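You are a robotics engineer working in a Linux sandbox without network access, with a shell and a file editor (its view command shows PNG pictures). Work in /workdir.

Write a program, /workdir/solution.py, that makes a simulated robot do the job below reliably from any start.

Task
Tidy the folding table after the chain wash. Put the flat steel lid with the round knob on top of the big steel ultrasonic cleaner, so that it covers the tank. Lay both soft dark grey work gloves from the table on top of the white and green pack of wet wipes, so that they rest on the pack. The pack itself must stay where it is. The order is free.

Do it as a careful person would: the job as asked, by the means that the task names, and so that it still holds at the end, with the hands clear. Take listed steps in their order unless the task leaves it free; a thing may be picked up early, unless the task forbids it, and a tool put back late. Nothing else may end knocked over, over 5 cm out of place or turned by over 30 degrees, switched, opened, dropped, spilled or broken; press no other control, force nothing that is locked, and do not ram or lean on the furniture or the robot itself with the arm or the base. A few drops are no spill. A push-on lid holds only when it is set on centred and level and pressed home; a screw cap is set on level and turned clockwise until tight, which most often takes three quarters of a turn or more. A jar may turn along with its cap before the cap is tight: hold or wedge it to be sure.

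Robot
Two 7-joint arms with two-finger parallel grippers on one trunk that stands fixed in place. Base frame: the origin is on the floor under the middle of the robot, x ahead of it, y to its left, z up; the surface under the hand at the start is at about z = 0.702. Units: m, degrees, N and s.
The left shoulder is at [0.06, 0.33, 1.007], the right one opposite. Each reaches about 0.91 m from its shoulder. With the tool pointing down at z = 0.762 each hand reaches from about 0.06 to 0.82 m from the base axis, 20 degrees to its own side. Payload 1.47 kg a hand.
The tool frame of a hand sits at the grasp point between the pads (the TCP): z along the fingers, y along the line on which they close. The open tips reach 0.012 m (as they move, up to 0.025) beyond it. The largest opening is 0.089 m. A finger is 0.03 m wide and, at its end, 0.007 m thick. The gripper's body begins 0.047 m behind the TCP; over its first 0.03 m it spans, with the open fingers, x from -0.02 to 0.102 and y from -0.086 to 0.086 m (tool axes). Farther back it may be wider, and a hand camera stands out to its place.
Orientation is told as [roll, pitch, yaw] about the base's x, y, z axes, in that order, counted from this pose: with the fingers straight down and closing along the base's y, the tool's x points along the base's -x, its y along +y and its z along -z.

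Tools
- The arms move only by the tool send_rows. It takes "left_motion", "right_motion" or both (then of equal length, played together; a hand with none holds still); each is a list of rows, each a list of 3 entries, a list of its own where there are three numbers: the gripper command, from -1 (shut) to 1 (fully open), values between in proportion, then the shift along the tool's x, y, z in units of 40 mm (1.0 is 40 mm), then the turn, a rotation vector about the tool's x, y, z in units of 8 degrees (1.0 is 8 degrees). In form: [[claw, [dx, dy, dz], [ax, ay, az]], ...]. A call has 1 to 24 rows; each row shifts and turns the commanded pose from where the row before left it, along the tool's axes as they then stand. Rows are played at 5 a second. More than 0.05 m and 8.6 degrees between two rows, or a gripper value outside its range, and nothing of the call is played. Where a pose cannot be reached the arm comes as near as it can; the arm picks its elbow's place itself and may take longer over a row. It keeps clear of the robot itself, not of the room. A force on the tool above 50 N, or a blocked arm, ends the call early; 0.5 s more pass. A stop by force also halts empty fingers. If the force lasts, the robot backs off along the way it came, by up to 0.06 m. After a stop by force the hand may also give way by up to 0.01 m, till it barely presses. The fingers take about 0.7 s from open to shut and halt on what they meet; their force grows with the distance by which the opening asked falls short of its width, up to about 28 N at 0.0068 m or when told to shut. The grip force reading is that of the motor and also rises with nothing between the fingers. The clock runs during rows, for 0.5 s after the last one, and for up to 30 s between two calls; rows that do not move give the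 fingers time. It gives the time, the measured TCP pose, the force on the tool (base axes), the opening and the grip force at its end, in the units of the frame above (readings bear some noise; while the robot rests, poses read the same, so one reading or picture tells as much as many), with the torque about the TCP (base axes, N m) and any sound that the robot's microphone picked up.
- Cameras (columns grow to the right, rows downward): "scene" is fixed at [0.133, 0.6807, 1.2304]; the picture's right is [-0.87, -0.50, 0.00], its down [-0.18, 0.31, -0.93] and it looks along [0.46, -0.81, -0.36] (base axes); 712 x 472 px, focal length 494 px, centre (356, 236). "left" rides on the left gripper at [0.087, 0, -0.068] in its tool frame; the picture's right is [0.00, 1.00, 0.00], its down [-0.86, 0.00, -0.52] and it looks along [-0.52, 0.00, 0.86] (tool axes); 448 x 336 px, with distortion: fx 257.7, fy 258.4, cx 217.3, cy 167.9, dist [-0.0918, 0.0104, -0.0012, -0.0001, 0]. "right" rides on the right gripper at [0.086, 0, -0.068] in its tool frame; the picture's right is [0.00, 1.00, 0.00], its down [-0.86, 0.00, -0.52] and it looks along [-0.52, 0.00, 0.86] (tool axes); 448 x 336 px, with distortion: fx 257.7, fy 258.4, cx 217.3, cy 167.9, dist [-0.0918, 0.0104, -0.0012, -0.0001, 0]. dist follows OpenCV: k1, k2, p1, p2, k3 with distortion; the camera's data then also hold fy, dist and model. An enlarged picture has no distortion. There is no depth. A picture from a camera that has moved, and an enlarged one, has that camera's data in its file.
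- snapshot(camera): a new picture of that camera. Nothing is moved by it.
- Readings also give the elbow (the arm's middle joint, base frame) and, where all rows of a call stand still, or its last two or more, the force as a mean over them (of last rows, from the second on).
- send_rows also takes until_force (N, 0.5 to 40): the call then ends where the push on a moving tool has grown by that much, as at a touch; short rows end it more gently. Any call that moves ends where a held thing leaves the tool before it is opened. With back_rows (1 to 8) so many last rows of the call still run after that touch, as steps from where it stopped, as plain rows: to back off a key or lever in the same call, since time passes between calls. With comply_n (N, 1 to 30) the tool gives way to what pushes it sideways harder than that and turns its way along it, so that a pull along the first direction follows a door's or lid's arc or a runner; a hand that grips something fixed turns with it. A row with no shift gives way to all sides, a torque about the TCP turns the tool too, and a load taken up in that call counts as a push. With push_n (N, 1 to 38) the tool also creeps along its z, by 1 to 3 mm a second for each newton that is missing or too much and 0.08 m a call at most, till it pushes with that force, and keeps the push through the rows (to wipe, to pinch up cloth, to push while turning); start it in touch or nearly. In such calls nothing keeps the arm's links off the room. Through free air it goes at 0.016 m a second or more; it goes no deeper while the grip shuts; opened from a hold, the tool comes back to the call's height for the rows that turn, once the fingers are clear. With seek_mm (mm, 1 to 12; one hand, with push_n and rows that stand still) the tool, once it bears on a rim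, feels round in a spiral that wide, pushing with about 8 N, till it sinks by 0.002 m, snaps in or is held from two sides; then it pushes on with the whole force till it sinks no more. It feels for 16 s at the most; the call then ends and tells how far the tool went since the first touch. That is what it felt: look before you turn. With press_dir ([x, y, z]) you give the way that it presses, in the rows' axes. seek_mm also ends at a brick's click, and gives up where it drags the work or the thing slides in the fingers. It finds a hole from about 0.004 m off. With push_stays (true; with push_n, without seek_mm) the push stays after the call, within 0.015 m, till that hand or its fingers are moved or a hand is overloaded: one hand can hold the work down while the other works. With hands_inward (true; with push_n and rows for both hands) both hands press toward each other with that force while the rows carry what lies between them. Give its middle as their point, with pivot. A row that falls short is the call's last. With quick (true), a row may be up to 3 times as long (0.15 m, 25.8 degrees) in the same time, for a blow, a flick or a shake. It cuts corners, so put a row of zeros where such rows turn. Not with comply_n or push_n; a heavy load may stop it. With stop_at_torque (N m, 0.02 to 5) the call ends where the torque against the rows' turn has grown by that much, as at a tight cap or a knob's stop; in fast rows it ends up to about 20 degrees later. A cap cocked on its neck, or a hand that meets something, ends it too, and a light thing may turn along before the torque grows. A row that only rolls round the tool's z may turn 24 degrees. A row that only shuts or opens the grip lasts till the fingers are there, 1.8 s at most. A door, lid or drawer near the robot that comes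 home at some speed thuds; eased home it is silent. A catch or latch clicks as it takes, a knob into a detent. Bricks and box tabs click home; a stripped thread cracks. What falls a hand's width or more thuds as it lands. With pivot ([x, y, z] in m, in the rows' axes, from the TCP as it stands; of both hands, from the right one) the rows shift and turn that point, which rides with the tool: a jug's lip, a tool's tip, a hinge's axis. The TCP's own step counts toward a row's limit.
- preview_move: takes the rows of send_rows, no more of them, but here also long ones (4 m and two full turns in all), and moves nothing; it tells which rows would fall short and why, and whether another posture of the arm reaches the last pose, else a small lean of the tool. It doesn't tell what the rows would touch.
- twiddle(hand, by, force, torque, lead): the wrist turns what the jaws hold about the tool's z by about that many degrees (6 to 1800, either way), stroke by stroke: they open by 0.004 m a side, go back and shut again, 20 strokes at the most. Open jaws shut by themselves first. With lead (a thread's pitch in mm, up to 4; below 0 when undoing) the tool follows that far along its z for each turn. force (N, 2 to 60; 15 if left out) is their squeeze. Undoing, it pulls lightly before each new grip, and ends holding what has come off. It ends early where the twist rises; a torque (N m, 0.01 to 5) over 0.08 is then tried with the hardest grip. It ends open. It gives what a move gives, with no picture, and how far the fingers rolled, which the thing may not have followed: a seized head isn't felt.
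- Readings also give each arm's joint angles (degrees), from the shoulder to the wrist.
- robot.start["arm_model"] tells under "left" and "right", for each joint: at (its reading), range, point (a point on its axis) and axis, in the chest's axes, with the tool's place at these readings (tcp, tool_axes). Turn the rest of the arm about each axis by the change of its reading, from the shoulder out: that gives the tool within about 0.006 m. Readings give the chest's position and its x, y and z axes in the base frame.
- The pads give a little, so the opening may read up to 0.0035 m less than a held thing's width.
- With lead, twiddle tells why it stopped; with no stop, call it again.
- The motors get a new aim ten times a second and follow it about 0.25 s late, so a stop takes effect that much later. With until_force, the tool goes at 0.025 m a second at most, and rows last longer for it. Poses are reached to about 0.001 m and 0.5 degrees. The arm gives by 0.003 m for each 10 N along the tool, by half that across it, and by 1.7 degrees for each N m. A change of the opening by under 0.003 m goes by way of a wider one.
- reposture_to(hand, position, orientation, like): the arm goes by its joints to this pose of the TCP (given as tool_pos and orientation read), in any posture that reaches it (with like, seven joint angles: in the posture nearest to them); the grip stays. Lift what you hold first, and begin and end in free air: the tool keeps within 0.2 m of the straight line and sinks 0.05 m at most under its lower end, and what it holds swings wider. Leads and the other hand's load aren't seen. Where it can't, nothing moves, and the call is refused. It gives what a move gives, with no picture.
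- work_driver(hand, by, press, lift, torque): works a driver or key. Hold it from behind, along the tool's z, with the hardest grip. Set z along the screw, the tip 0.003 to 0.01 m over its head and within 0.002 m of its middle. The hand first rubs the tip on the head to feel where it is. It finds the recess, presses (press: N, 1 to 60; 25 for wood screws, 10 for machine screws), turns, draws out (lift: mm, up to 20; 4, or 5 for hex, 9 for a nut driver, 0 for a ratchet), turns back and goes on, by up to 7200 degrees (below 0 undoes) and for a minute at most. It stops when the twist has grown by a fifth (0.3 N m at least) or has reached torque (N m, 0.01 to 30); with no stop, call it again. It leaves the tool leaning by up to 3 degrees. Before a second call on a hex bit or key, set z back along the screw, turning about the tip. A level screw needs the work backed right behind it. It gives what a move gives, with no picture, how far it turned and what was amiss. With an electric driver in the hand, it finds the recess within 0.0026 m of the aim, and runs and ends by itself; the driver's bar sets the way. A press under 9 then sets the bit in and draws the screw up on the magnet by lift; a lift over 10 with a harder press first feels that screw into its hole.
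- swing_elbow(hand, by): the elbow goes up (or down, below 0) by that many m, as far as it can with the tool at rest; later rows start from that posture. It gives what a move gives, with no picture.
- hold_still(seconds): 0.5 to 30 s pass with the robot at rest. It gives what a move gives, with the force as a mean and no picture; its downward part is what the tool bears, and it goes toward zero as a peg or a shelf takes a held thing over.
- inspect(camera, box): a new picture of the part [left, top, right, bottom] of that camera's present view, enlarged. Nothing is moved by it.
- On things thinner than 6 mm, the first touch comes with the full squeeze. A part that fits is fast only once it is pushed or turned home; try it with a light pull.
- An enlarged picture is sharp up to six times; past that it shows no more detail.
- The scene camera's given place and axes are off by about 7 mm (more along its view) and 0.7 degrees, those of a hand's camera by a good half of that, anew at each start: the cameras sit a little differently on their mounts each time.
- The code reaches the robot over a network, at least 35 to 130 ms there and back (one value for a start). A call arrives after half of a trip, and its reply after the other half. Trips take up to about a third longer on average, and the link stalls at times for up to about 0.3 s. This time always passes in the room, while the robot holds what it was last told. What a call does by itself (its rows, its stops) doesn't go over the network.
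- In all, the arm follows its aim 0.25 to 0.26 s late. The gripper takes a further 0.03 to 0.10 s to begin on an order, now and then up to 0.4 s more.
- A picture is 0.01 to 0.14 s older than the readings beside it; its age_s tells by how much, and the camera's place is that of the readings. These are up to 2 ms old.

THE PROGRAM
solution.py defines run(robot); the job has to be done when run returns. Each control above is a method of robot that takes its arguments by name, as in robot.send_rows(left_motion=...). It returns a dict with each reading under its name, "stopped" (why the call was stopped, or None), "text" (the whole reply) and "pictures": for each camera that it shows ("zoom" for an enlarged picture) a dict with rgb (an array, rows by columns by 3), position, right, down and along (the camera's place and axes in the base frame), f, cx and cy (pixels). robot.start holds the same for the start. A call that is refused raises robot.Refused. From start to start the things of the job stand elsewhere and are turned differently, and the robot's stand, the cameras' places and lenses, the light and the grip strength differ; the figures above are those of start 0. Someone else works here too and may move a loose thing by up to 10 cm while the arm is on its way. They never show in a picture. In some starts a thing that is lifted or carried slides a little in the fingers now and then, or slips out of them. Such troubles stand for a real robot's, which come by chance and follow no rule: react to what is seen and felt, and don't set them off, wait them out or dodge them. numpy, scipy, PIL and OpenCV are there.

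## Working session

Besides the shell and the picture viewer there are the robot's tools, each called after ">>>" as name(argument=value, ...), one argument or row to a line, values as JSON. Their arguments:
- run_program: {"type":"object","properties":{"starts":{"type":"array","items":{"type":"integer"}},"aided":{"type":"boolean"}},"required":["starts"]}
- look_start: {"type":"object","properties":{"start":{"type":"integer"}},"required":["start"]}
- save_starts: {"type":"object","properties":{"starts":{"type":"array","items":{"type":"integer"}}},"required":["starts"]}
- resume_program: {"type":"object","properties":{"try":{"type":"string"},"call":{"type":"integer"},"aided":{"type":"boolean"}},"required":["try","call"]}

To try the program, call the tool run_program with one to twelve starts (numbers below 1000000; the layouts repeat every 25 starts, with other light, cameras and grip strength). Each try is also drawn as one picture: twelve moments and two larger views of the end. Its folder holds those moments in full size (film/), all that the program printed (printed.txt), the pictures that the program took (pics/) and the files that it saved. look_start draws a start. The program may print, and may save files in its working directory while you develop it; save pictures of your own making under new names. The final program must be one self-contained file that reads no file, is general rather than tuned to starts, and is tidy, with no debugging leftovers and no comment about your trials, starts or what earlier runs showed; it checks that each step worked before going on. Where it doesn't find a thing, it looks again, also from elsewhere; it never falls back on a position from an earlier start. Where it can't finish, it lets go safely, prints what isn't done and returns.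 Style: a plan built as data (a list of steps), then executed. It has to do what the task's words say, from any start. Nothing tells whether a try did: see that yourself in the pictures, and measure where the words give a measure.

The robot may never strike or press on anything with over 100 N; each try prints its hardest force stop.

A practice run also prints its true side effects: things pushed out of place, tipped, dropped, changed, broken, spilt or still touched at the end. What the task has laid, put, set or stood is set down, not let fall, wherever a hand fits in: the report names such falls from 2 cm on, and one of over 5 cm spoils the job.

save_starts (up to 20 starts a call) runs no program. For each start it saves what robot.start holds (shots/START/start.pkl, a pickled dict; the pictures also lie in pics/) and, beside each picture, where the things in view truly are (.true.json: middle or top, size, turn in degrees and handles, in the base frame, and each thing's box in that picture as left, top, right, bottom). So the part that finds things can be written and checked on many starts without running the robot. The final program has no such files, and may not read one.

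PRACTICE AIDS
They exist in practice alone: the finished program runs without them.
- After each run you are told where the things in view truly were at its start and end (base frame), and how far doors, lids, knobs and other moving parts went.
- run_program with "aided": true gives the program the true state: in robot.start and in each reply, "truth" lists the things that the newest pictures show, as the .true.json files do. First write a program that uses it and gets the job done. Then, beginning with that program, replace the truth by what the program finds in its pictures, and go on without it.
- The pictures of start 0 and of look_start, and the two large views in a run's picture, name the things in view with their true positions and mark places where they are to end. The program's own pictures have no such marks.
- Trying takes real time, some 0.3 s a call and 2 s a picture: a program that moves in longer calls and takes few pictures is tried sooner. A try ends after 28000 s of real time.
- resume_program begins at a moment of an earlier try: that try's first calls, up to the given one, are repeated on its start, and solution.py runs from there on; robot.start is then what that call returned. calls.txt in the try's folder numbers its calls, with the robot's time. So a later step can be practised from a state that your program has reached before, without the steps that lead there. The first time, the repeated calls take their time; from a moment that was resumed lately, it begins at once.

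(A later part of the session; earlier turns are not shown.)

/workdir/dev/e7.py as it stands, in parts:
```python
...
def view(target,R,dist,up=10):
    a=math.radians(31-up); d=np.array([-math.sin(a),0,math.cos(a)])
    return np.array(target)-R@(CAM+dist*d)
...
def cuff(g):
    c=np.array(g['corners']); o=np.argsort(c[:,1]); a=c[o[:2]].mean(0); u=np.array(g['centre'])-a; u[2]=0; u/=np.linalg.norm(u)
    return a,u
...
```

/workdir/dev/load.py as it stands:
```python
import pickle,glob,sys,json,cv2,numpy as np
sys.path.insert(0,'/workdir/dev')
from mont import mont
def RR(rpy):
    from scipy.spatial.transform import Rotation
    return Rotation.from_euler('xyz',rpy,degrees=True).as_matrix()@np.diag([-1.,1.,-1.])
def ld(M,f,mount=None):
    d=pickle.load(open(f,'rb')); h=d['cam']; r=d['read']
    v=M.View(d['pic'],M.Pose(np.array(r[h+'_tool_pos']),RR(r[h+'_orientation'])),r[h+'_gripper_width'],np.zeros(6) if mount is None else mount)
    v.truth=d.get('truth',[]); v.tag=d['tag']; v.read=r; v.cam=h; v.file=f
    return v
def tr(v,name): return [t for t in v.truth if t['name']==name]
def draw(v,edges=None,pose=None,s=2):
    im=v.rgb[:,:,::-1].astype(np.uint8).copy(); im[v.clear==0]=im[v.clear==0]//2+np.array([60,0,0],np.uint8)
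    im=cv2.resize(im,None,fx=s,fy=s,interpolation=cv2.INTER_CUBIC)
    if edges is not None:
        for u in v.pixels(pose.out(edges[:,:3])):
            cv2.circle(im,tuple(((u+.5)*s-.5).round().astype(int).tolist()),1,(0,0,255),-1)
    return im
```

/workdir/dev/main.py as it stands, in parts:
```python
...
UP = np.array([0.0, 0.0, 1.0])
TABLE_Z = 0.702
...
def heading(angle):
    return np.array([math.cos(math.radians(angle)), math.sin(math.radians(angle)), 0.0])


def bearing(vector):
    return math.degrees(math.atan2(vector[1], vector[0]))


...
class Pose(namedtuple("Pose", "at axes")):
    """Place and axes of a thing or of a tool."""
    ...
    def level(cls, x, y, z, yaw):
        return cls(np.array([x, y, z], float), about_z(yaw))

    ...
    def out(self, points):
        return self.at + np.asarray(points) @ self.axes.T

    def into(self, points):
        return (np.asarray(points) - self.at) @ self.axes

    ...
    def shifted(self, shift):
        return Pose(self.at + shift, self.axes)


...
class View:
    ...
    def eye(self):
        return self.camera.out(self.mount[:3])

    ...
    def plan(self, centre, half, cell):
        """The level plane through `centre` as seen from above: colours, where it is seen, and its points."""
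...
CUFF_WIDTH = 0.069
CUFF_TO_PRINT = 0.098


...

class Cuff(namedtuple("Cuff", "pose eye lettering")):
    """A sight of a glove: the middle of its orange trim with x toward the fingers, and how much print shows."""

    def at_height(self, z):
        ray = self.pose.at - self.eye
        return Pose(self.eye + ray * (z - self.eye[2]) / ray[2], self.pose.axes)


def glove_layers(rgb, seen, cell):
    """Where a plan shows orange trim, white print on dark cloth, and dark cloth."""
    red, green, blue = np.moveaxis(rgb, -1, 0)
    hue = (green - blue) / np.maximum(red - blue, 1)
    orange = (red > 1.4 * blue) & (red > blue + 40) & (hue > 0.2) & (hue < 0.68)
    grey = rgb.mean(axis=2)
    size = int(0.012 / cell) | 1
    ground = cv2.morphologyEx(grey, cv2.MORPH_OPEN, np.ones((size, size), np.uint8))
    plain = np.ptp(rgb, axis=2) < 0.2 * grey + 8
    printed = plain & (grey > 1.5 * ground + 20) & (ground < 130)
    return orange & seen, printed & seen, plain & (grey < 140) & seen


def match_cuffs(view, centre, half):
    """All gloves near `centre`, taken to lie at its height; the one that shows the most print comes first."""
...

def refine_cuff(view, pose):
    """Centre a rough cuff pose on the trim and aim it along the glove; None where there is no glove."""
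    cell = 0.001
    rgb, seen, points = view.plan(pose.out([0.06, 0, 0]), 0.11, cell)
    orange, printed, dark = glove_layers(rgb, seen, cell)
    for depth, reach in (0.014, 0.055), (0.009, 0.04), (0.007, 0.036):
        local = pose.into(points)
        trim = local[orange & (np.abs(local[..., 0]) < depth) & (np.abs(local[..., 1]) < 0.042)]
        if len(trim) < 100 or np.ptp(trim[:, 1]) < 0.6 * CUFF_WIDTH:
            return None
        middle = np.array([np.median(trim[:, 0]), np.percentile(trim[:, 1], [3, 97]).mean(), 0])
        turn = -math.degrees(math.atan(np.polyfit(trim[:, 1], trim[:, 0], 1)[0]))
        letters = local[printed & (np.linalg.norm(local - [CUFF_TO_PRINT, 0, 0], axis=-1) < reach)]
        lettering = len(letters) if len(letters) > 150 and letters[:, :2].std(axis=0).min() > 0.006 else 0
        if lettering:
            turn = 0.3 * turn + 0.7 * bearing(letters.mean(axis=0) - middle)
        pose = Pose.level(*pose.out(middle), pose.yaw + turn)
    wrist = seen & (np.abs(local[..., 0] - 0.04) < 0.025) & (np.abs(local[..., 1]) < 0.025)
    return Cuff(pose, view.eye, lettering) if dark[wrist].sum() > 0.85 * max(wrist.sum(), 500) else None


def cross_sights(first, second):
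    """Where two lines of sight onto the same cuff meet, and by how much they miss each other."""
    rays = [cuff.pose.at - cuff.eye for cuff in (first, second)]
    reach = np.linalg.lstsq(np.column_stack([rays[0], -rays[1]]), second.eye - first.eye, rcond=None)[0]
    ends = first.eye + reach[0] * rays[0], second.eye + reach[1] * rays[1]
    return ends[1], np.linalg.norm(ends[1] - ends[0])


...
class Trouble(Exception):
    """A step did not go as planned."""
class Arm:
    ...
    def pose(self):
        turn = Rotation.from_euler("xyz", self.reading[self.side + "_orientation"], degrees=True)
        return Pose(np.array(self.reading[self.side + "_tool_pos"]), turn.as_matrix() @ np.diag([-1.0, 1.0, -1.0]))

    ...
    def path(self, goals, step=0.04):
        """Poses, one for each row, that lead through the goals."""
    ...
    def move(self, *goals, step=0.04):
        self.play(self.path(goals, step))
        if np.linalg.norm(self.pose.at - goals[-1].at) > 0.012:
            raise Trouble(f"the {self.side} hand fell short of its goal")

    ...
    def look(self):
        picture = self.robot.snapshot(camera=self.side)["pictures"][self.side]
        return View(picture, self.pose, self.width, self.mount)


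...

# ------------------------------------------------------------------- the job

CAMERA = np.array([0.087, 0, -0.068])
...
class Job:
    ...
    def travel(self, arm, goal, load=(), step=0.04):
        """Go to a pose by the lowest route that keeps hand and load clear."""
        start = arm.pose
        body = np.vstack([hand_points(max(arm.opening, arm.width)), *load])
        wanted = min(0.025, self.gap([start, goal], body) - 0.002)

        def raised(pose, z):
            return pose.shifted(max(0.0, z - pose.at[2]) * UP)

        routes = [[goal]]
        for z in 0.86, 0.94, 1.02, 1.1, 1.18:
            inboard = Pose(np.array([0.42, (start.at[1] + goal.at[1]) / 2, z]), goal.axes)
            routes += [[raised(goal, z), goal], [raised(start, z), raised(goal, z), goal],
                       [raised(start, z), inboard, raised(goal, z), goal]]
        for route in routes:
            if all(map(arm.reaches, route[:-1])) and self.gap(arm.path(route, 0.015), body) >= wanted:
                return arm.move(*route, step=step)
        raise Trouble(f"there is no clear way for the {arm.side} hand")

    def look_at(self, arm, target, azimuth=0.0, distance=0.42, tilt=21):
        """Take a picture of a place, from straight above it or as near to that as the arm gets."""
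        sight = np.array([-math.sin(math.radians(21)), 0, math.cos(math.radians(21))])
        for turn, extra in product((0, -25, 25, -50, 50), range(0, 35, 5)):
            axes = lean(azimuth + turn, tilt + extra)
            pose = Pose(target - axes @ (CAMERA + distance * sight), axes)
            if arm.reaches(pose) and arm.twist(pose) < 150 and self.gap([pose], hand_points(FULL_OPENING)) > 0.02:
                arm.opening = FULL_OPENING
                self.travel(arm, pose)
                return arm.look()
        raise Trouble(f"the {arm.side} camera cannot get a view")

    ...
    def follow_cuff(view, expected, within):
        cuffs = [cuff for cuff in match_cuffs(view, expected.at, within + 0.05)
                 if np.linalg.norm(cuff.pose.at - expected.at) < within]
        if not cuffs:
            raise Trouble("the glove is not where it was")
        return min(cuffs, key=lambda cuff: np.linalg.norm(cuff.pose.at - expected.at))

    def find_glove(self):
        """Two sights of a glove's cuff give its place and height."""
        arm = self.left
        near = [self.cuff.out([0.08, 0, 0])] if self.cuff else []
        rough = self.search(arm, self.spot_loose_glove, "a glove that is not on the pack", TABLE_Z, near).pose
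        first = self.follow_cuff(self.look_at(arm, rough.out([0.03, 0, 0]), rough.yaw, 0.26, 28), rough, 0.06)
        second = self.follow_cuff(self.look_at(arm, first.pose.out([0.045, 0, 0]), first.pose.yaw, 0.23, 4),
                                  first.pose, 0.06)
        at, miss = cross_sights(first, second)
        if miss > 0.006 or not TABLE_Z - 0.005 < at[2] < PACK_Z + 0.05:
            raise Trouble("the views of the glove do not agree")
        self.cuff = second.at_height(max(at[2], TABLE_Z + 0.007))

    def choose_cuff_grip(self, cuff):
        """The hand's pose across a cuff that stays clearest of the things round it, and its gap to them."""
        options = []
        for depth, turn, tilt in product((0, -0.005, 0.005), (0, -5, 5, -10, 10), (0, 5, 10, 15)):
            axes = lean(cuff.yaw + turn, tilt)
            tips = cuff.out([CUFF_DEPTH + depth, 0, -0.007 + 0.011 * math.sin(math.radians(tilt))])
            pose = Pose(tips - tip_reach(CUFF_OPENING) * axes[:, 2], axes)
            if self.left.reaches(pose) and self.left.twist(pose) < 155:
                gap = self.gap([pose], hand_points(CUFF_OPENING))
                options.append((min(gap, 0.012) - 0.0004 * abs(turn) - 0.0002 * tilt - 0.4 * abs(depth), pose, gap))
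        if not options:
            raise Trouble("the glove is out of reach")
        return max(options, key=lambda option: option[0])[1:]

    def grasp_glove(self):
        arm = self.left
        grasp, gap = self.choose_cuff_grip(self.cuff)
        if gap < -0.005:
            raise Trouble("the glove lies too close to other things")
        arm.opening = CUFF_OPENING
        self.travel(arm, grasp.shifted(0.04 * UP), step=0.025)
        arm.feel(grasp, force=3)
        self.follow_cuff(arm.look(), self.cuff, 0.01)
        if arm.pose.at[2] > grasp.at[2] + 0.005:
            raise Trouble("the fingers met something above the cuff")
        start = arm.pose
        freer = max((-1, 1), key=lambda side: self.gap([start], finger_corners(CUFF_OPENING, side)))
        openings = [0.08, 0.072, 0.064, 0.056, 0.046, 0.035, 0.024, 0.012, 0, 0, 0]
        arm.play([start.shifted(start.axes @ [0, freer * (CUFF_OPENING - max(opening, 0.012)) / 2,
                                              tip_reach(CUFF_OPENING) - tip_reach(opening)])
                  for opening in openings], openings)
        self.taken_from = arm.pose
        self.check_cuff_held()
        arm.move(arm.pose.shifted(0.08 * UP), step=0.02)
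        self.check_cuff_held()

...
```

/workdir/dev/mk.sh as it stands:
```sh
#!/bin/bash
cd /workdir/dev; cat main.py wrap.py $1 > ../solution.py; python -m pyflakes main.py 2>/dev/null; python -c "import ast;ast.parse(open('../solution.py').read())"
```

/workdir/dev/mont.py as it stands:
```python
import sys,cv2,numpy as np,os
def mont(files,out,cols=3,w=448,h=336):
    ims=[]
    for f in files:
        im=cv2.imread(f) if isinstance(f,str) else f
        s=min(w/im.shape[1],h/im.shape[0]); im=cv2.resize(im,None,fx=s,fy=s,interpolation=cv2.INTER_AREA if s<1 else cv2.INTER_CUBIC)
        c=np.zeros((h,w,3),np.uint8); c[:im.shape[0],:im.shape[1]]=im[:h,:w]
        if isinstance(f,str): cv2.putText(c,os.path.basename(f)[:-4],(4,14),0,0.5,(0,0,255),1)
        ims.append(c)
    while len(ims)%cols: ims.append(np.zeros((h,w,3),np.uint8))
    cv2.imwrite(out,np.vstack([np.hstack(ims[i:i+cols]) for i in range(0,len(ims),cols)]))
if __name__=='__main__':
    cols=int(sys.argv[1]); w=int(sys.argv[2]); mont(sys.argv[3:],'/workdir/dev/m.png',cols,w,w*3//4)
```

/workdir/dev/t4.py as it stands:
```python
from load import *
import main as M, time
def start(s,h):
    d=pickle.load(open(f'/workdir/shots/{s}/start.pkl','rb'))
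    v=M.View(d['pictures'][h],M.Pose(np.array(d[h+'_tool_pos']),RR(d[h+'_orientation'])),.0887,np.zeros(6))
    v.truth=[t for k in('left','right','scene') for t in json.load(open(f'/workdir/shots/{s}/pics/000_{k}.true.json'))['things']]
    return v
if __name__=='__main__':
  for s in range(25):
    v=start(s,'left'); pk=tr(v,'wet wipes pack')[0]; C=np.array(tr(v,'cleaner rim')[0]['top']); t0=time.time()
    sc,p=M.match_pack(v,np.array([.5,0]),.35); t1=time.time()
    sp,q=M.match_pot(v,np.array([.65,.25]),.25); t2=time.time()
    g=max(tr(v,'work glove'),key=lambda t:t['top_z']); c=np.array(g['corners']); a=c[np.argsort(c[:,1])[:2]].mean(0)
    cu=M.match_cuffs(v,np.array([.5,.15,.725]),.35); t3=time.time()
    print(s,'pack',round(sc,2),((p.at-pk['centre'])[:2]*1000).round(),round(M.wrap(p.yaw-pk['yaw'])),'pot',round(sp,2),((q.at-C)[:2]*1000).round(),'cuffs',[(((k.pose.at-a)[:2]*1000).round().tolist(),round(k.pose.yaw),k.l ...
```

View /workdir/dev/m.png

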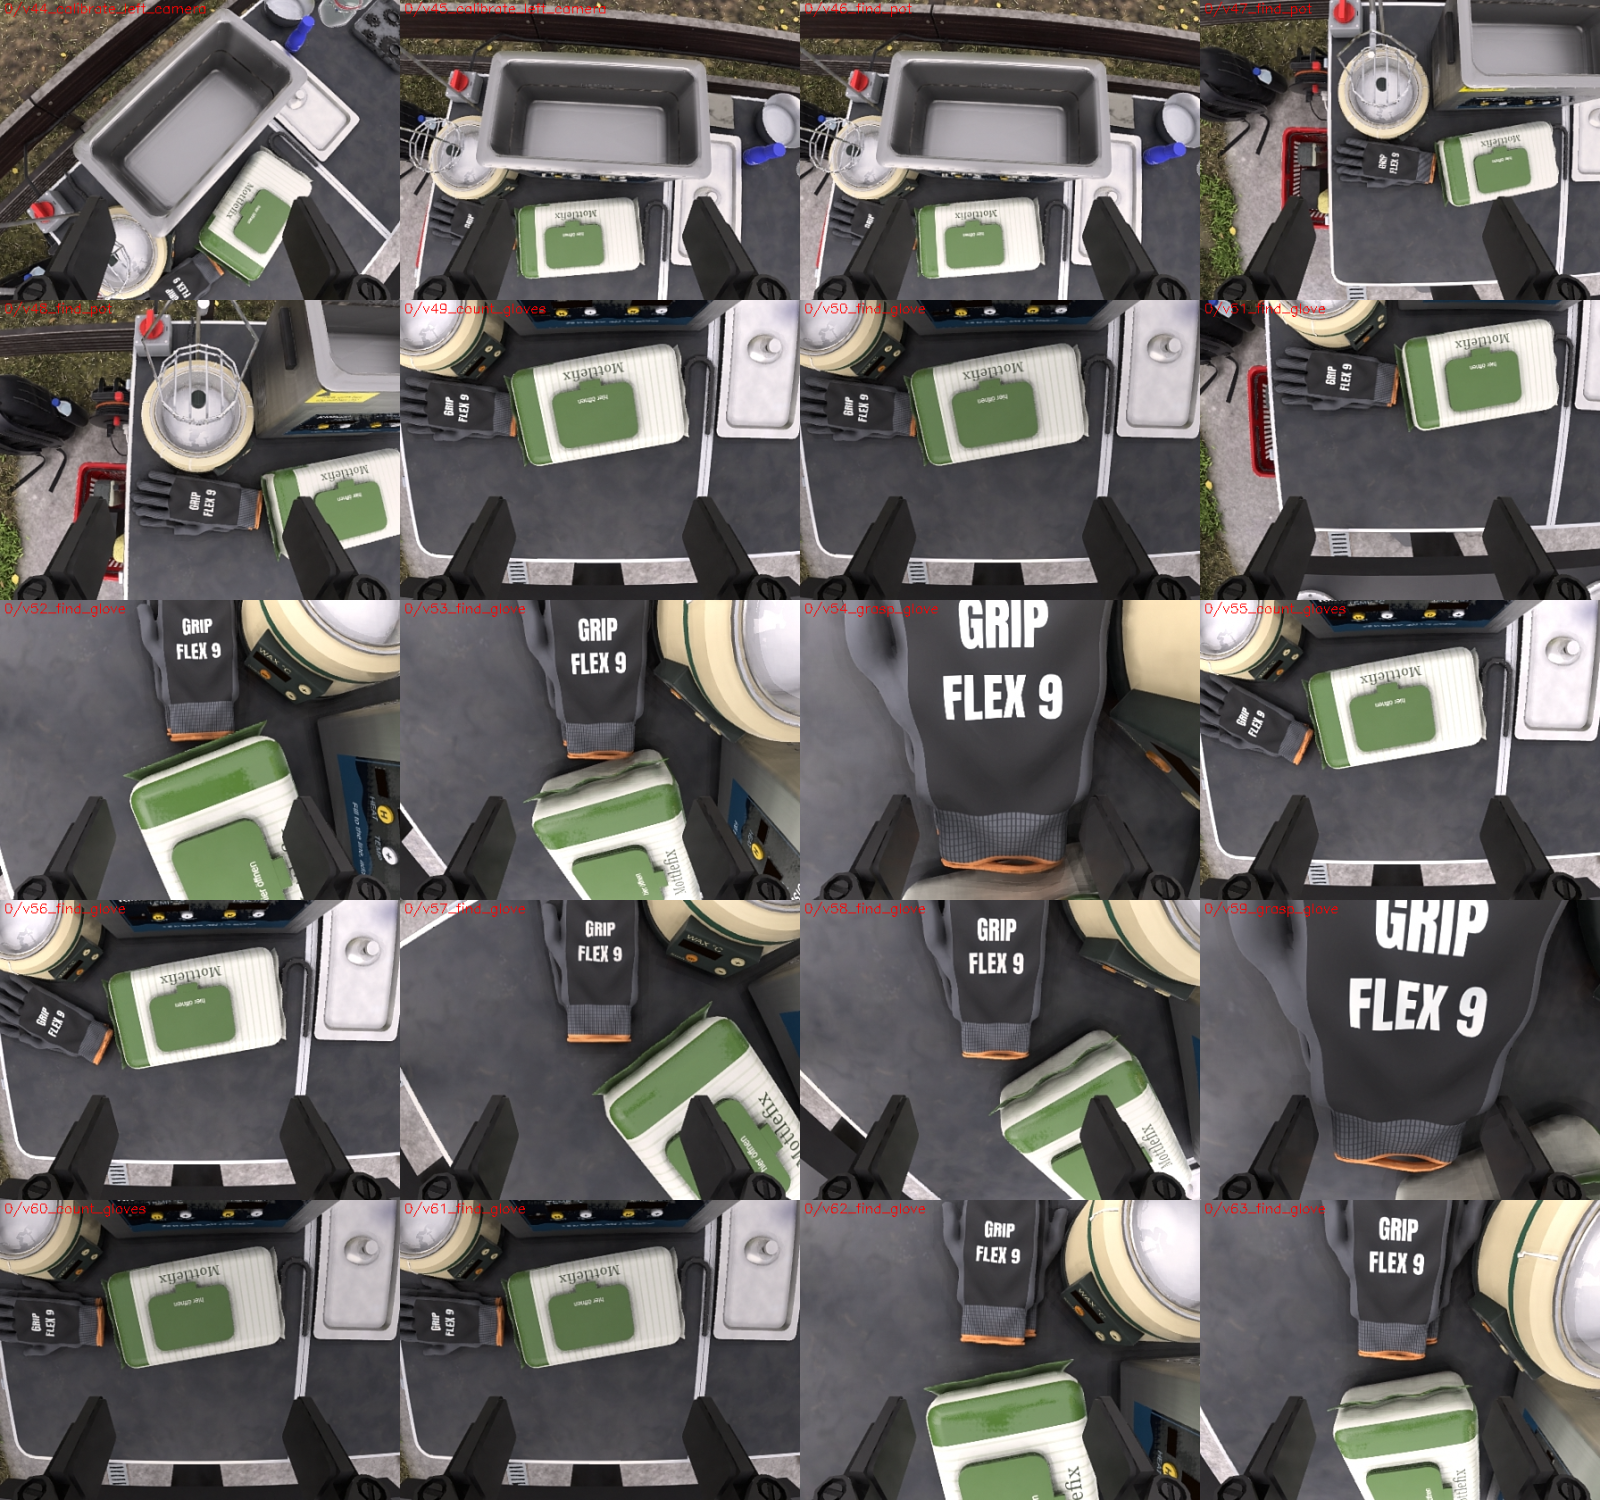

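```bash
cd /workdir/dev && sed -i "s/np.zeros(6) if mount is None else mount/d.get('mount',np.zeros(6)) if mount is None else mount/" load.py && cat > t8.py <<'E'
from load import *
import main as M
D=sys.argv[1]; ims=[]
for a,b in [(52,53),(57,58),(62,63),(67,68),(71,72)]:
    vs=[ld(M,glob.glob(f'{D}/v{n}_*.pkl')[0]) for n in(a,b)]
    g=max(tr(vs[1],'work glove'),key=lambda t:t['top_z']); c=np.array(g['corners']); o=c[np.argsort(c[:,1])[:2]]
    cu=[M.match_cuffs(v,np.r_[o.mean(0)[:2],.72],.11) for v in vs]
    print(a,o.tolist(),g['top_z'],[[(k.pose.at.round(3).tolist(),round(k.pose.yaw),k.lettering) for k in x] for x in cu])
    P=[]
    for v,x in zip(vs,cu):
        rgb,seen,pts=v.plan(x[0].pose.out([.06,0,0]),.11,.001); orange,pr,dark=M.glove_layers(rgb,seen,.001)
        L=pts[pr&(np.linalg.norm(pts-x[0].pose.out([.098,0,0]),axis=-1)<.042)]
        P.append(M.Cuff(M.Pose(L.mean(0),np.eye(3)),v.eye,0))
        im=rgb.astype(np.uint8)[:,:,::-1].copy(); im[orange]=(0,0,255); im[pr]=(0,255,0); ims.append(im)
    print('   trim',*[np.round(z,4) for z in M.cross_sights(cu[0][0],cu[1][0])],'print',*[np.round(z,4) for z in M.cross_sights(*P)])
mont(ims,'m.png',5,320,320)
E
python t8.py /workdir/runs/012_start0
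```

```text
52 [[0.579, 0.149, 0.723], [0.516, 0.151, 0.727]] 0.737 [[([0.54, 0.15, 0.72], 80, 1012)], [([0.542, 0.141, 0.72], 81, 1087)]]
   trim [0.5432 0.1494 0.735 ] 0.003 print [0.5586 0.2474 0.7348] 0.0003
57 [[0.526, 0.158, 0.723], [0.468, 0.183, 0.728]] 0.737 [[([0.494, 0.17, 0.72], 62, 1035)], [([0.491, 0.163, 0.72], 62, 1081)]]
   trim [0.4941 0.1694 0.733 ] 0.0005 print [0.5416 0.2577 0.7342] 0.0009
62 [[0.5, 0.172, 0.727], [0.563, 0.173, 0.723]] 0.737 [[([0.533, 0.171, 0.72], 88, 971)], [([0.529, 0.164, 0.72], 85, 1080)]]
   trim [0.5295 0.1712 0.734 ] 0.0039 print [0.5379 0.2708 0.7348] 0.0009
67 [[0.522, 0.181, 0.728], [0.46, 0.191, 0.723]] 0.741 [[([0.498, 0.183, 0.72], 81, 1005)], [([0.506, 0.178, 0.72], 87, 1057), ([0.488, 0.178, 0.72], 75, 1042)]]
   trim [0.5059 0.183  0.7285] 0.0077 print [0.5131 0.2818 0.7348] 0.0005
71 [[0.522, 0.181, 0.728], [0.46, 0.191, 0.723]] 0.741 [[([0.498, 0.184, 0.72], 81, 1000)], [([0.506, 0.178, 0.72], 87, 1069), ([0.488, 0.178, 0.72], 74, 1043)]]
   trim [0.5059 0.1829 0.7285] 0.0077 print [0.5132 0.282  0.7347] 0.0004
```

View /workdir/dev/m.png

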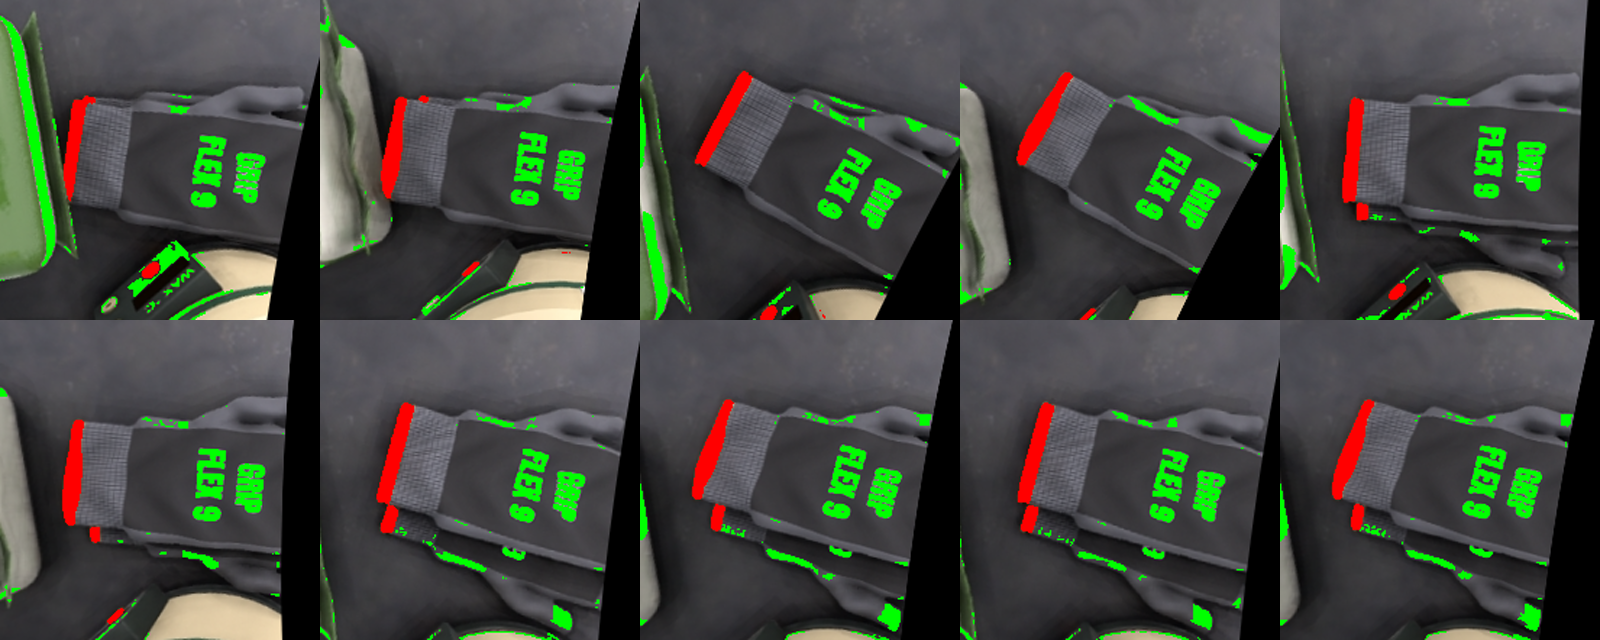

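```bash
cd /workdir/dev && cat > ed.py <<'E'
P='/workdir/dev/main.py'
class Ed:
    def __init__(s): s.t=open(P).read()
    def rep(s,a,b):
        assert s.t.count(a)==1,(s.t.count(a),a); s.t=s.t.replace(a,b)
    def between(s,a,b,new):
        assert s.t.count(a)==1,(s.t.count(a),a); i=s.t.index(a); j=s.t.index(b,i+1); s.t=s.t[:i]+new+s.t[j:]
    def __enter__(s): return s
    def __exit__(s,e,*a):
        if e is None: open(P,'w').write(s.t)
E
python - <<'E'
from ed import Ed
with Ed() as e:
    e.between('class Cuff(','def glove_layers','''class Cuff(namedtuple("Cuff", "pose mark lettering eye")):
    """A sight of a glove: the middle of its trim with x toward the fingers, its best landmark, its amount of print."""

    def at_height(self, z):
        ray = self.pose.at - self.eye
        return Pose(self.eye + ray * (z - self.eye[2]) / ray[2], self.pose.axes)


''')
    e.rep('''    printed = plain & (grey > 1.5 * ground + 20) & (ground < 130)
''','''    printed = plain & (grey > 1.3 * ground + 45) & (ground < 140)
''')
    e.between('def refine_cuff','def cross_sights','''def read_print(letters, pose):
    """Shift and turn a cuff pose to suit the two lines of print on the glove's back; also gives those letters."""
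    middle = pose.out([CUFF_TO_PRINT, 0, 0])
    for reach in 0.06, 0.045, 0.038, 0.036:
        near = letters[np.linalg.norm(letters - middle, axis=1) < reach]
        if len(near) < 150:
            return pose, []
        middle = near.mean(axis=0)
    if np.linalg.svd(near - middle, compute_uv=False)[1] < 0.008 * math.sqrt(len(near)):
        return pose, []

    def sharpness(yaw):
        lines = np.histogram((near - middle) @ heading(yaw), 80, (-0.04, 0.04))[0]
        return np.sum(np.convolve(lines, [1, 2, 3, 2, 1]) ** 2)

    yaw = max(pose.yaw + np.arange(-25, 26), key=sharpness)
    return Pose.level(*(middle - CUFF_TO_PRINT * heading(yaw)), yaw), near


def refine_cuff(view, pose):
    """Centre a rough cuff pose on the trim and aim it along the glove; None where there is no glove."""
    cell = 0.001
    rgb, seen, points = view.plan(pose.out([0.06, 0, 0]), 0.11, cell)
    orange, printed, dark = glove_layers(rgb, seen, cell)
    pose, letters = read_print(points[printed], pose)
    for depth in 0.025, 0.011, 0.007:
        local = pose.into(points)
        trim = local[orange & (np.abs(local[..., 0]) < depth) & (np.abs(local[..., 1]) < 0.039)]
        if len(trim) < 100 or np.ptp(trim[:, 1]) < 0.6 * CUFF_WIDTH:
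            return None
        aside = np.percentile(trim[:, 1], [2, 98]).mean() if depth < 0.02 else 0
        middle = pose.out([np.median(trim[:, 0]), aside, 0])
        square = pose.yaw - math.degrees(math.atan(np.polyfit(trim[:, 1], trim[:, 0], 1)[0]))
        pose = Pose.level(*middle, bearing(np.mean(letters, axis=0) - middle) if len(letters) else square)
    wrist = seen & (np.abs(local[..., 0] - 0.04) < 0.025) & (np.abs(local[..., 1]) < 0.025)
    if dark[wrist].sum() < 0.85 * max(wrist.sum(), 500):
        return None
    return Cuff(pose, np.mean(letters, axis=0) if len(letters) else pose.at, len(letters), view.eye)


''')
    e.rep('''    """Where two lines of sight onto the same cuff meet, and by how much they miss each other."""
    rays = [cuff.pose.at - cuff.eye for cuff in (first, second)]''','''    """Where two lines of sight onto the same landmark meet, and by how much they miss each other."""
    rays = [cuff.mark - cuff.eye for cuff in (first, second)]''')
    e.rep('CUFF_TO_PRINT = 0.098\n','CUFF_TO_PRINT = 0.099\nGLOVE_THICKNESS = 0.0165\n')
    e.between('        wanted = min(0.025, self.gap([start, goal]','    def look_at','''        at_ends = self.gap([start, goal], body) - 0.002
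        best = (min(0.005, at_ends), None)
        for route in routes(start, goal):
            if all(map(arm.reaches, route[:-1])):
                gap = self.gap(arm.path(route, 0.015), body)
                if gap > best[0]:
                    best = (gap, route)
                if gap > min(0.025, at_ends):
                    break
        if best[1] is None:
            raise Trouble(f"there is no clear way for the {arm.side} hand")
        arm.move(*best[1], step=step)

''')
    e.rep('''# ------------------------------------------------------------------- the job
''','''def routes(start, goal):
    """Ways from one pose to another, the shortest and lowest first."""
    yield [goal]
    for z in sorted([start.at[2], goal.at[2], *np.arange(0.86, 1.2, 0.06)]):
        up, over = (pose.shifted(max(0.0, z - pose.at[2]) * UP) for pose in (start, goal))
        inboard = np.array([0.4, (start.at[1] + goal.at[1]) / 2, z])
        yield [over, goal]
        yield [up, over, goal]
        yield [up, Pose(inboard, goal.axes), over, goal]
        yield [up, Pose(inboard, start.axes), Pose(inboard, goal.axes), over, goal]


# ------------------------------------------------------------------- the job
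''')
    e.rep('''        first = self.follow_cuff(self.look_at(arm, rough.out([0.03, 0, 0]), rough.yaw, 0.26, 28), rough, 0.06)
        second = self.follow_cuff(self.look_at(arm, first.pose.out([0.045, 0, 0]), first.pose.yaw, 0.23, 4),
                                  first.pose, 0.06)
''','''        first = self.follow_cuff(self.look_at(arm, rough.out([0.05, 0, 0]), rough.yaw, 0.27, 28), rough, 0.06)
        second = self.follow_cuff(self.look_at(arm, first.pose.out([0.05, 0, 0]), first.pose.yaw, 0.23, 2),
                                  first.pose, 0.06)
''')
    e.rep('second.at_height(max(at[2], TABLE_Z + 0.007))','second.at_height(max(at[2], TABLE_Z + GLOVE_THICKNESS))')
    e.rep('-0.007 + 0.011 * math.sin','0.0005 - GLOVE_THICKNESS + 0.011 * math.sin')
    e.rep('''        self.follow_cuff(arm.look(), self.cuff, 0.01)
''','''        self.follow_cuff(arm.look(), self.cuff, 0.012)
''')
E
cat > t8.py <<'E'
from load import *
import main as M
for D in sys.argv[1:]:
  prev=None
  for f in sorted(glob.glob(f'{D}/v*glove*.pkl'))[:30]:
    v=ld(M,f); gs=tr(v,'work glove')
    if not gs: continue
    g=max(gs,key=lambda t:t['top_z']); c=np.array(g['corners']); o=c[np.argsort(c[:,1])[:2]].mean(0)
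    x=M.match_cuffs(v,np.r_[o[:2],g['top_z']-.002],.2)
    print(f.split('/')[-1][:-4],round(M.bearing(g['centre']-o)),[(((k.pose.at-o)*1000).round().tolist()[:2],round(k.pose.yaw),k.lettering) for k in x], [np.round(z,4) for z in M.cross_sights(prev[0],x[0])] if prev and x and np.linalg.norm(prev[0].eye-x[0].eye)>.03 else '')
    prev=x
E
python t8.py /workdir/runs/012_start0; python t4.py | sed 's/.*cuffs//' | tr '\n' ' ' | sed -E 's/\[[0-9. ]+\] / /g'; ./mk.sh
```

```text
v49_count_gloves 85 [] 
v50_find_glove 85 [] 
v51_find_glove 85 [([-9.0, -0.0], 78, 893)] 
v52_find_glove 85 [([-7.0, -0.0], 80, 865)] [array([0.5579, 0.2447, 0.7427]), np.float64(0.0006)]
v53_find_glove 85 [([-4.0, -1.0], 81, 897)] [array([0.5587, 0.2476, 0.7356]), np.float64(0.0002)]
v54_grasp_glove 85 [([-4.0, 0.0], 81, 820)] [array([0.5595, 0.2458, 0.7086]), np.float64(0.0007)]
v55_count_gloves 65 [([-1.0, -4.0], 63, 979)] [array([0.543 , 0.2456, 0.7538]), np.float64(0.0157)]
v56_find_glove 65 [([-2.0, -3.0], 63, 985)] 
v57_find_glove 65 [([-3.0, -1.0], 62, 888)] [array([0.5418, 0.259 , 0.7329]), np.float64(0.0003)]
v58_find_glove 65 [([-3.0, 0.0], 61, 880)] [array([0.5416, 0.2576, 0.7361]), np.float64(0.0006)]
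v59_grasp_glove 65 [([-3.0, 2.0], 60, 819)] [array([0.5409, 0.2578, 0.743 ]), np.float64(0.0009)]
v60_count_gloves 88 [([2.0, -5.0], 87, 916)] [array([0.5386, 0.2596, 0.7502]), np.float64(0.0022)]
v61_find_glove 88 [([2.0, -4.0], 87, 848)] 
v62_find_glove 88 [([-1.0, -2.0], 86, 857)] [array([0.5373, 0.2741, 0.7268]), np.float64(0.0008)]
v63_find_glove 88 [([-2.0, -1.0], 85, 889)] [array([0.5379, 0.2708, 0.735 ]), np.float64(0.0007)]
v64_grasp_glove 88 [([-2.0, 0.0], 85, 848)] [array([0.5381, 0.2706, 0.7303]), np.float64(0.0002)]
v65_count_gloves 78 [([7.0, -8.0], 81, 829)] [array([0.5157, 0.2655, 0.7556]), np.float64(0.0234)]
v66_find_glove 78 [([7.0, -8.0], 81, 822)] 
v67_find_glove 78 [([5.0, -2.0], 80, 826)] [array([0.513 , 0.2838, 0.7297]), np.float64(0.0004)]
v68_find_glove 78 [([-1.0, 2.0], 76, 857), ([-1.0, 2.0], 76, 856)] [array([0.5132, 0.2819, 0.7343]), np.float64(0.0005)]
v69_count_gloves 78 [([7.0, -8.0], 80, 857)] [array([0.5136, 0.2819, 0.7328]), np.float64(0.0004)]
v70_find_glove 78 [([7.0, -8.0], 81, 855)] 
v71_find_glove 78 [([4.0, -2.0], 79, 812)] [array([0.513 , 0.2833, 0.7308]), np.float64(0.0001)]
v72_find_glove 78 [([-1.0, 2.0], 76, 854), ([-1.0, 2.0], 76, 847)] [array([0.5132, 0.2822, 0.7333]), np.float64(0.0003)]
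v73_count_gloves 78 [([7.0, -8.0], 81, 831)] [array([0.513 , 0.2821, 0.7322]), np.float64(0.0001)]
v74_find_glove 78 [([7.0, -8.0], 81, 814)] 
v75_find_glove 78 [([4.0, -2.0], 80, 806)] [array([0.5131, 0.2836, 0.7303]), np.float64(0.0002)]
v76_find_glove 78 [([-1.0, 2.0], 76, 849), ([-1.0, 2.0], 76, 849)] [array([0.5133, 0.2819, 0.7343]), np.float64(0.0005)]
v77_find_glove 78 [([-2.0, 0.0], 76, 920)] [array([0.5129, 0.2815, 0.7267]), np.float64(0.0004)]
v78_find_glove 78 [([3.0, -2.0], 79, 819)] [array([0.5129, 0.2818, 0.7341]), np.float64(0.0)]
 [([-5.0, 1.0], 75, 508)]   [([-8.0, -6.0], 76, 441)]   [([-9.0, -2.0], 79, 0)]   [([1.0, 3.0], 79, 540)]   [([-0.0, 2.0], 78, 693)]   [([-14.0, 1.0], 71, 575)]   [([3.0, -7.0], 78, 452)]   [([-5.0, -6.0], 81, 733)]   [([-3.0, -1.0], 78, 522)]   [([-12.0, -1.0], 74, 299)]   [([-7.0, -3.0], -100, 0)]   [([-5.0, 2.0], 76, 417)]   [([-5.0, -4.0], -100, 0)]   [([-1.0, 2.0], 72, 212)]   [([-9.0, -4.0], -101, 0)]   [([-7.0, -1.0], 77, 450)]   [([-9.0, 1.0], 79, 643)]   [([-6.0, -2.0], 78, 376), ([132.0, 50.0], -137, 0)]   [([-2.0, -0.0], 76, 364)]   [([-9.0, 10.0], 75, 288)]   [([-3.0, -0.0], 80, 0)]   [([-3.0, 1.0], 72, 205), ([101.0, 173.0], 134, 0), ([74.0, 79.0], -169, 0), ([190.0, 38.0], -107, 0)]   [([4.0, -2.0], 74, 255)]   [([-3.0, -5.0], 78, 497)]   [([-8.0, -3.0], 78, 558)]  
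```

```bash
cd /workdir/dev && python - <<'E'
from ed import Ed
with Ed() as e:
    e.rep('''            if any(ways):
                cuffs.append(max(filter(None, ways), key=lambda cuff: cuff.lettering))
''','''            best = max(filter(None, ways), key=lambda cuff: cuff.lettering, default=None)
            if best and all(np.linalg.norm(best.mark - cuff.mark) > 0.025 for cuff in cuffs):
                cuffs.append(best)
''')
E
./mk.sh
```

```text
(no output)
```

>>> run_program(
  starts=[0,1,2],
  aided=true,
)

```text
start 0: the program ran to its end; ended at 323 s after 182 calls; force stops 0; side effects: none; picture: runs/013_start0/film.png
truly, at the start (base frame, m): steel lid middle [0.658, -0.299, 0.716], turned -90.0 degrees; cleaner rim top [0.768, -0.011, 0.964], turned -88.0 degrees; work glove middle [0.556, 0.254, 0.726]; wet wipes pack middle [0.558, 0.006, 0.744], turned 100.0 degrees; work glove middle [0.551, 0.262, 0.71]; wipes flap middle [0.546, 0.012, 0.791], turned to -0.0 degrees (shut 0.0, open 150.0)
truly, at the end (base frame, m): steel lid middle [0.769, -0.012, 0.969], turned 2.0 degrees; work glove middle [0.5, -0.009, 0.799]; wet wipes pack middle [0.559, 0.006, 0.744], turned 100.0 degrees; work glove middle [0.585, 0.022, 0.803]
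truly, parts that move: wipes flap turns from 0 (shut) to 150 (open) degrees: -0 at the start, -0 to -0 on the way, -0 at the end; drain valve turns from 0 (shut) to 90 (open) degrees: -0 at the start, -0 to -0 on the way, -0 at the end; time button slides from 0 (shut) to 2 (open) mm: -0 at the start, -0 to -0 on the way, -0 at the end; run button slides from 0 (shut) to 2 (open) mm: -0 at the start, -0 to -0 on the way, -0 at the end; fifteen chain link turns from 0 (shut) to 80 (open) degrees: -0 at the start, -0 to -0 on the way, -0 at the end; thirteen chain link turns from 0 (shut) to 80 (open) degrees: -0 at the start, -0 to -0 on the way, -0 at the end; twenty-three chain link turns from 0 (shut) to 80 (open) degrees: 0 at the start, 0 to 0 on the way, 0 at the end; five chain link turns from 0 (shut) to 80 (open) degrees: -0 at the start, -0 to -0 on the way, -0 at the end
lay the first glove on the pack: the fingers met something above the cuff
lay the first glove on the pack: the fingers met something above the cuff
lay the first glove on the pack: the fingers met something above the cuff
lay the second glove on the pack: the glove does not lie on the pack
lay the second glove on the pack: the glove is not where it was
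lay the second glove on the pack: the glove is not where it was
lay the second glove on the pack: the glove is not where it was
lay the second glove on the pack: the glove is not where it was
lay the second glove on the pack: the glove is not where it was
Not done: lay the second glove on the pack

start 1: the program ran to its end; ended at 264 s after 158 calls; force stops 0; side effects: none; picture: runs/013_start1/film.png
truly, at the start (base frame, m): steel lid middle [0.608, -0.35, 0.716], turned -90.0 degrees; cleaner rim top [0.718, -0.061, 0.964], turned -88.0 degrees; work glove middle [0.506, 0.204, 0.726]; wet wipes pack middle [0.45, 0.005, 0.744], turned 174.0 degrees; work glove middle [0.501, 0.212, 0.71]; wire dipping basket middle [0.655, 0.209, 0.97], turned -90.0 degrees; wipes flap middle [0.441, -0.005, 0.791], turned to -0.0 degrees (shut 0.0, open 150.0)
truly, at the end (base frame, m): steel lid middle [0.718, -0.062, 0.969], turned 2.0 degrees; cleaner rim top [0.718, -0.061, 0.964], turned -88.0 degrees; work glove middle [0.446, -0.033, 0.8]; wet wipes pack middle [0.45, 0.005, 0.744], turned 174.0 degrees; work glove middle [0.441, 0.032, 0.809]; wire dipping basket middle [0.655, 0.209, 0.97], turned -90.0 degrees
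truly, parts that move: wipes flap turns from 0 (shut) to 150 (open) degrees: -0 at the start, -0 to -0 on the way, -0 at the end; drain valve turns from 0 (shut) to 90 (open) degrees: -0 at the start, -0 to -0 on the way, -0 at the end; run button slides from 0 (shut) to 2 (open) mm: -0 at the start, -0 to -0 on the way, -0 at the end; fifteen chain link turns from 0 (shut) to 80 (open) degrees: -0 at the start, -0 to -0 on the way, -0 at the end; seventeen chain link turns from 0 (shut) to 80 (open) degrees: -0 at the start, -0 to -0 on the way, -0 at the end; nineteen chain link turns from 0 (shut) to 80 (open) degrees: -0 at the start, -0 to -0 on the way, -0 at the end; twenty-one chain link turns from 0 (shut) to 80 (open) degrees: 0 at the start, 0 to 0 on the way, 0 at the end; nine chain link turns from 0 (shut) to 80 (open) degrees: -0 at the start, -0 to -0 on the way, -0 at the end
lay the second glove on the pack: the glove does not lie on the pack
lay the second glove on the pack: a glove that is not on the pack is nowhere to be seen
lay the second glove on the pack: a glove that is not on the pack is nowhere to be seen
lay the second glove on the pack: a glove that is not on the pack is nowhere to be seen
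lay the second glove on the pack: a glove that is not on the pack is nowhere to be seen
lay the second glove on the pack: a glove that is not on the pack is nowhere to be seen
Not done: lay the second glove on the pack

start 2: the program ran to its end; ended at 299 s after 175 calls; force stops 0; side effects: none; picture: runs/013_start2/film.png
truly, at the start (base frame, m): steel lid middle [0.449, -0.467, 0.716], turned 79.0 degrees; cleaner rim top [0.718, -0.061, 0.964], turned -88.0 degrees; work glove middle [0.506, 0.204, 0.726]; wet wipes pack middle [0.521, -0.047, 0.744], turned -88.0 degrees; work glove middle [0.501, 0.212, 0.71]; wire dipping basket middle [0.655, 0.209, 0.97], turned -90.0 degrees; wipes flap middle [0.532, -0.055, 0.791], turned to -0.0 degrees (shut 0.0, open 150.0); time button middle [0.635, -0.125, 0.802], slid to -0.0 (shut 0.0, open 0.002); run button middle [0.634, -0.088, 0.802], slid to -0.0 (shut 0.0, open 0.002); length of bicycle chain middle [0.456, -0.2, 0.705], turned 0.0 degrees; temperature button middle [0.632, -0.031, 0.802], slid to -0.0 (shut 0.0, open 0.002); dome lid middle [0.655, 0.209, 0.833], turned -90.0 degrees; three chain link middle [0.482, -0.2, 0.705], turned to -0.0 degrees (shut 0.0, open 80.0); twenty-four chain link middle [0.469, -0.247, 0.705], turned to -0.0 degrees (shut 0.0, open 80.0); heat button middle [0.631, 0.007, 0.802], slid to -0.0 (shut 0.0, open 0.002); five chain link middle [0.507, -0.2, 0.705], turned to -0.0 degrees (shut 0.0, open 80.0)
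truly, at the end (base frame, m): steel lid middle [0.719, -0.061, 0.969], turned -178.0 degrees; cleaner rim top [0.718, -0.061, 0.964], turned -88.0 degrees; work glove middle [0.486, -0.064, 0.799]; wet wipes pack middle [0.521, -0.047, 0.744], turned -88.0 degrees; work glove middle [0.486, -0.041, 0.816]; wire dipping basket middle [0.655, 0.209, 0.97], turned -90.0 degrees
truly, parts that move: wipes flap turns from 0 (shut) to 150 (open) degrees: -0 at the start, -0 to -0 on the way, -0 at the end; time button slides from 0 (shut) to 2 (open) mm: -0 at the start, -0 to -0 on the way, -0 at the end; run button slides from 0 (shut) to 2 (open) mm: -0 at the start, -0 to -0 on the way, -0 at the end; temperature button slides from 0 (shut) to 2 (open) mm: -0 at the start, -0 to -0 on the way, -0 at the end; three chain link turns from 0 (shut) to 80 (open) degrees: -0 at the start, -0 to -0 on the way, -0 at the end; twenty-four chain link turns from 0 (shut) to 80 (open) degrees: -0 at the start, -0 to -0 on the way, -0 at the end; heat button slides from 0 (shut) to 2 (open) mm: -0 at the start, -0 to -0 on the way, -0 at the end; five chain link turns from 0 (shut) to 80 (open) degrees: -0 at the start, -0 to -0 on the way, -0 at the end
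lay the first glove on the pack: the glove is not where it was
lay the second glove on the pack: the glove does not lie on the pack
lay the second glove on the pack: a glove that is not on the pack is nowhere to be seen
lay the second glove on the pack: a glove that is not on the pack is nowhere to be seen
lay the second glove on the pack: a glove that is not on the pack is nowhere to be seen
lay the second glove on the pack: a glove that is not on the pack is nowhere to be seen
lay the second glove on the pack: a glove that is not on the pack is nowhere to be seen
Not done: lay the second glove on the pack
```

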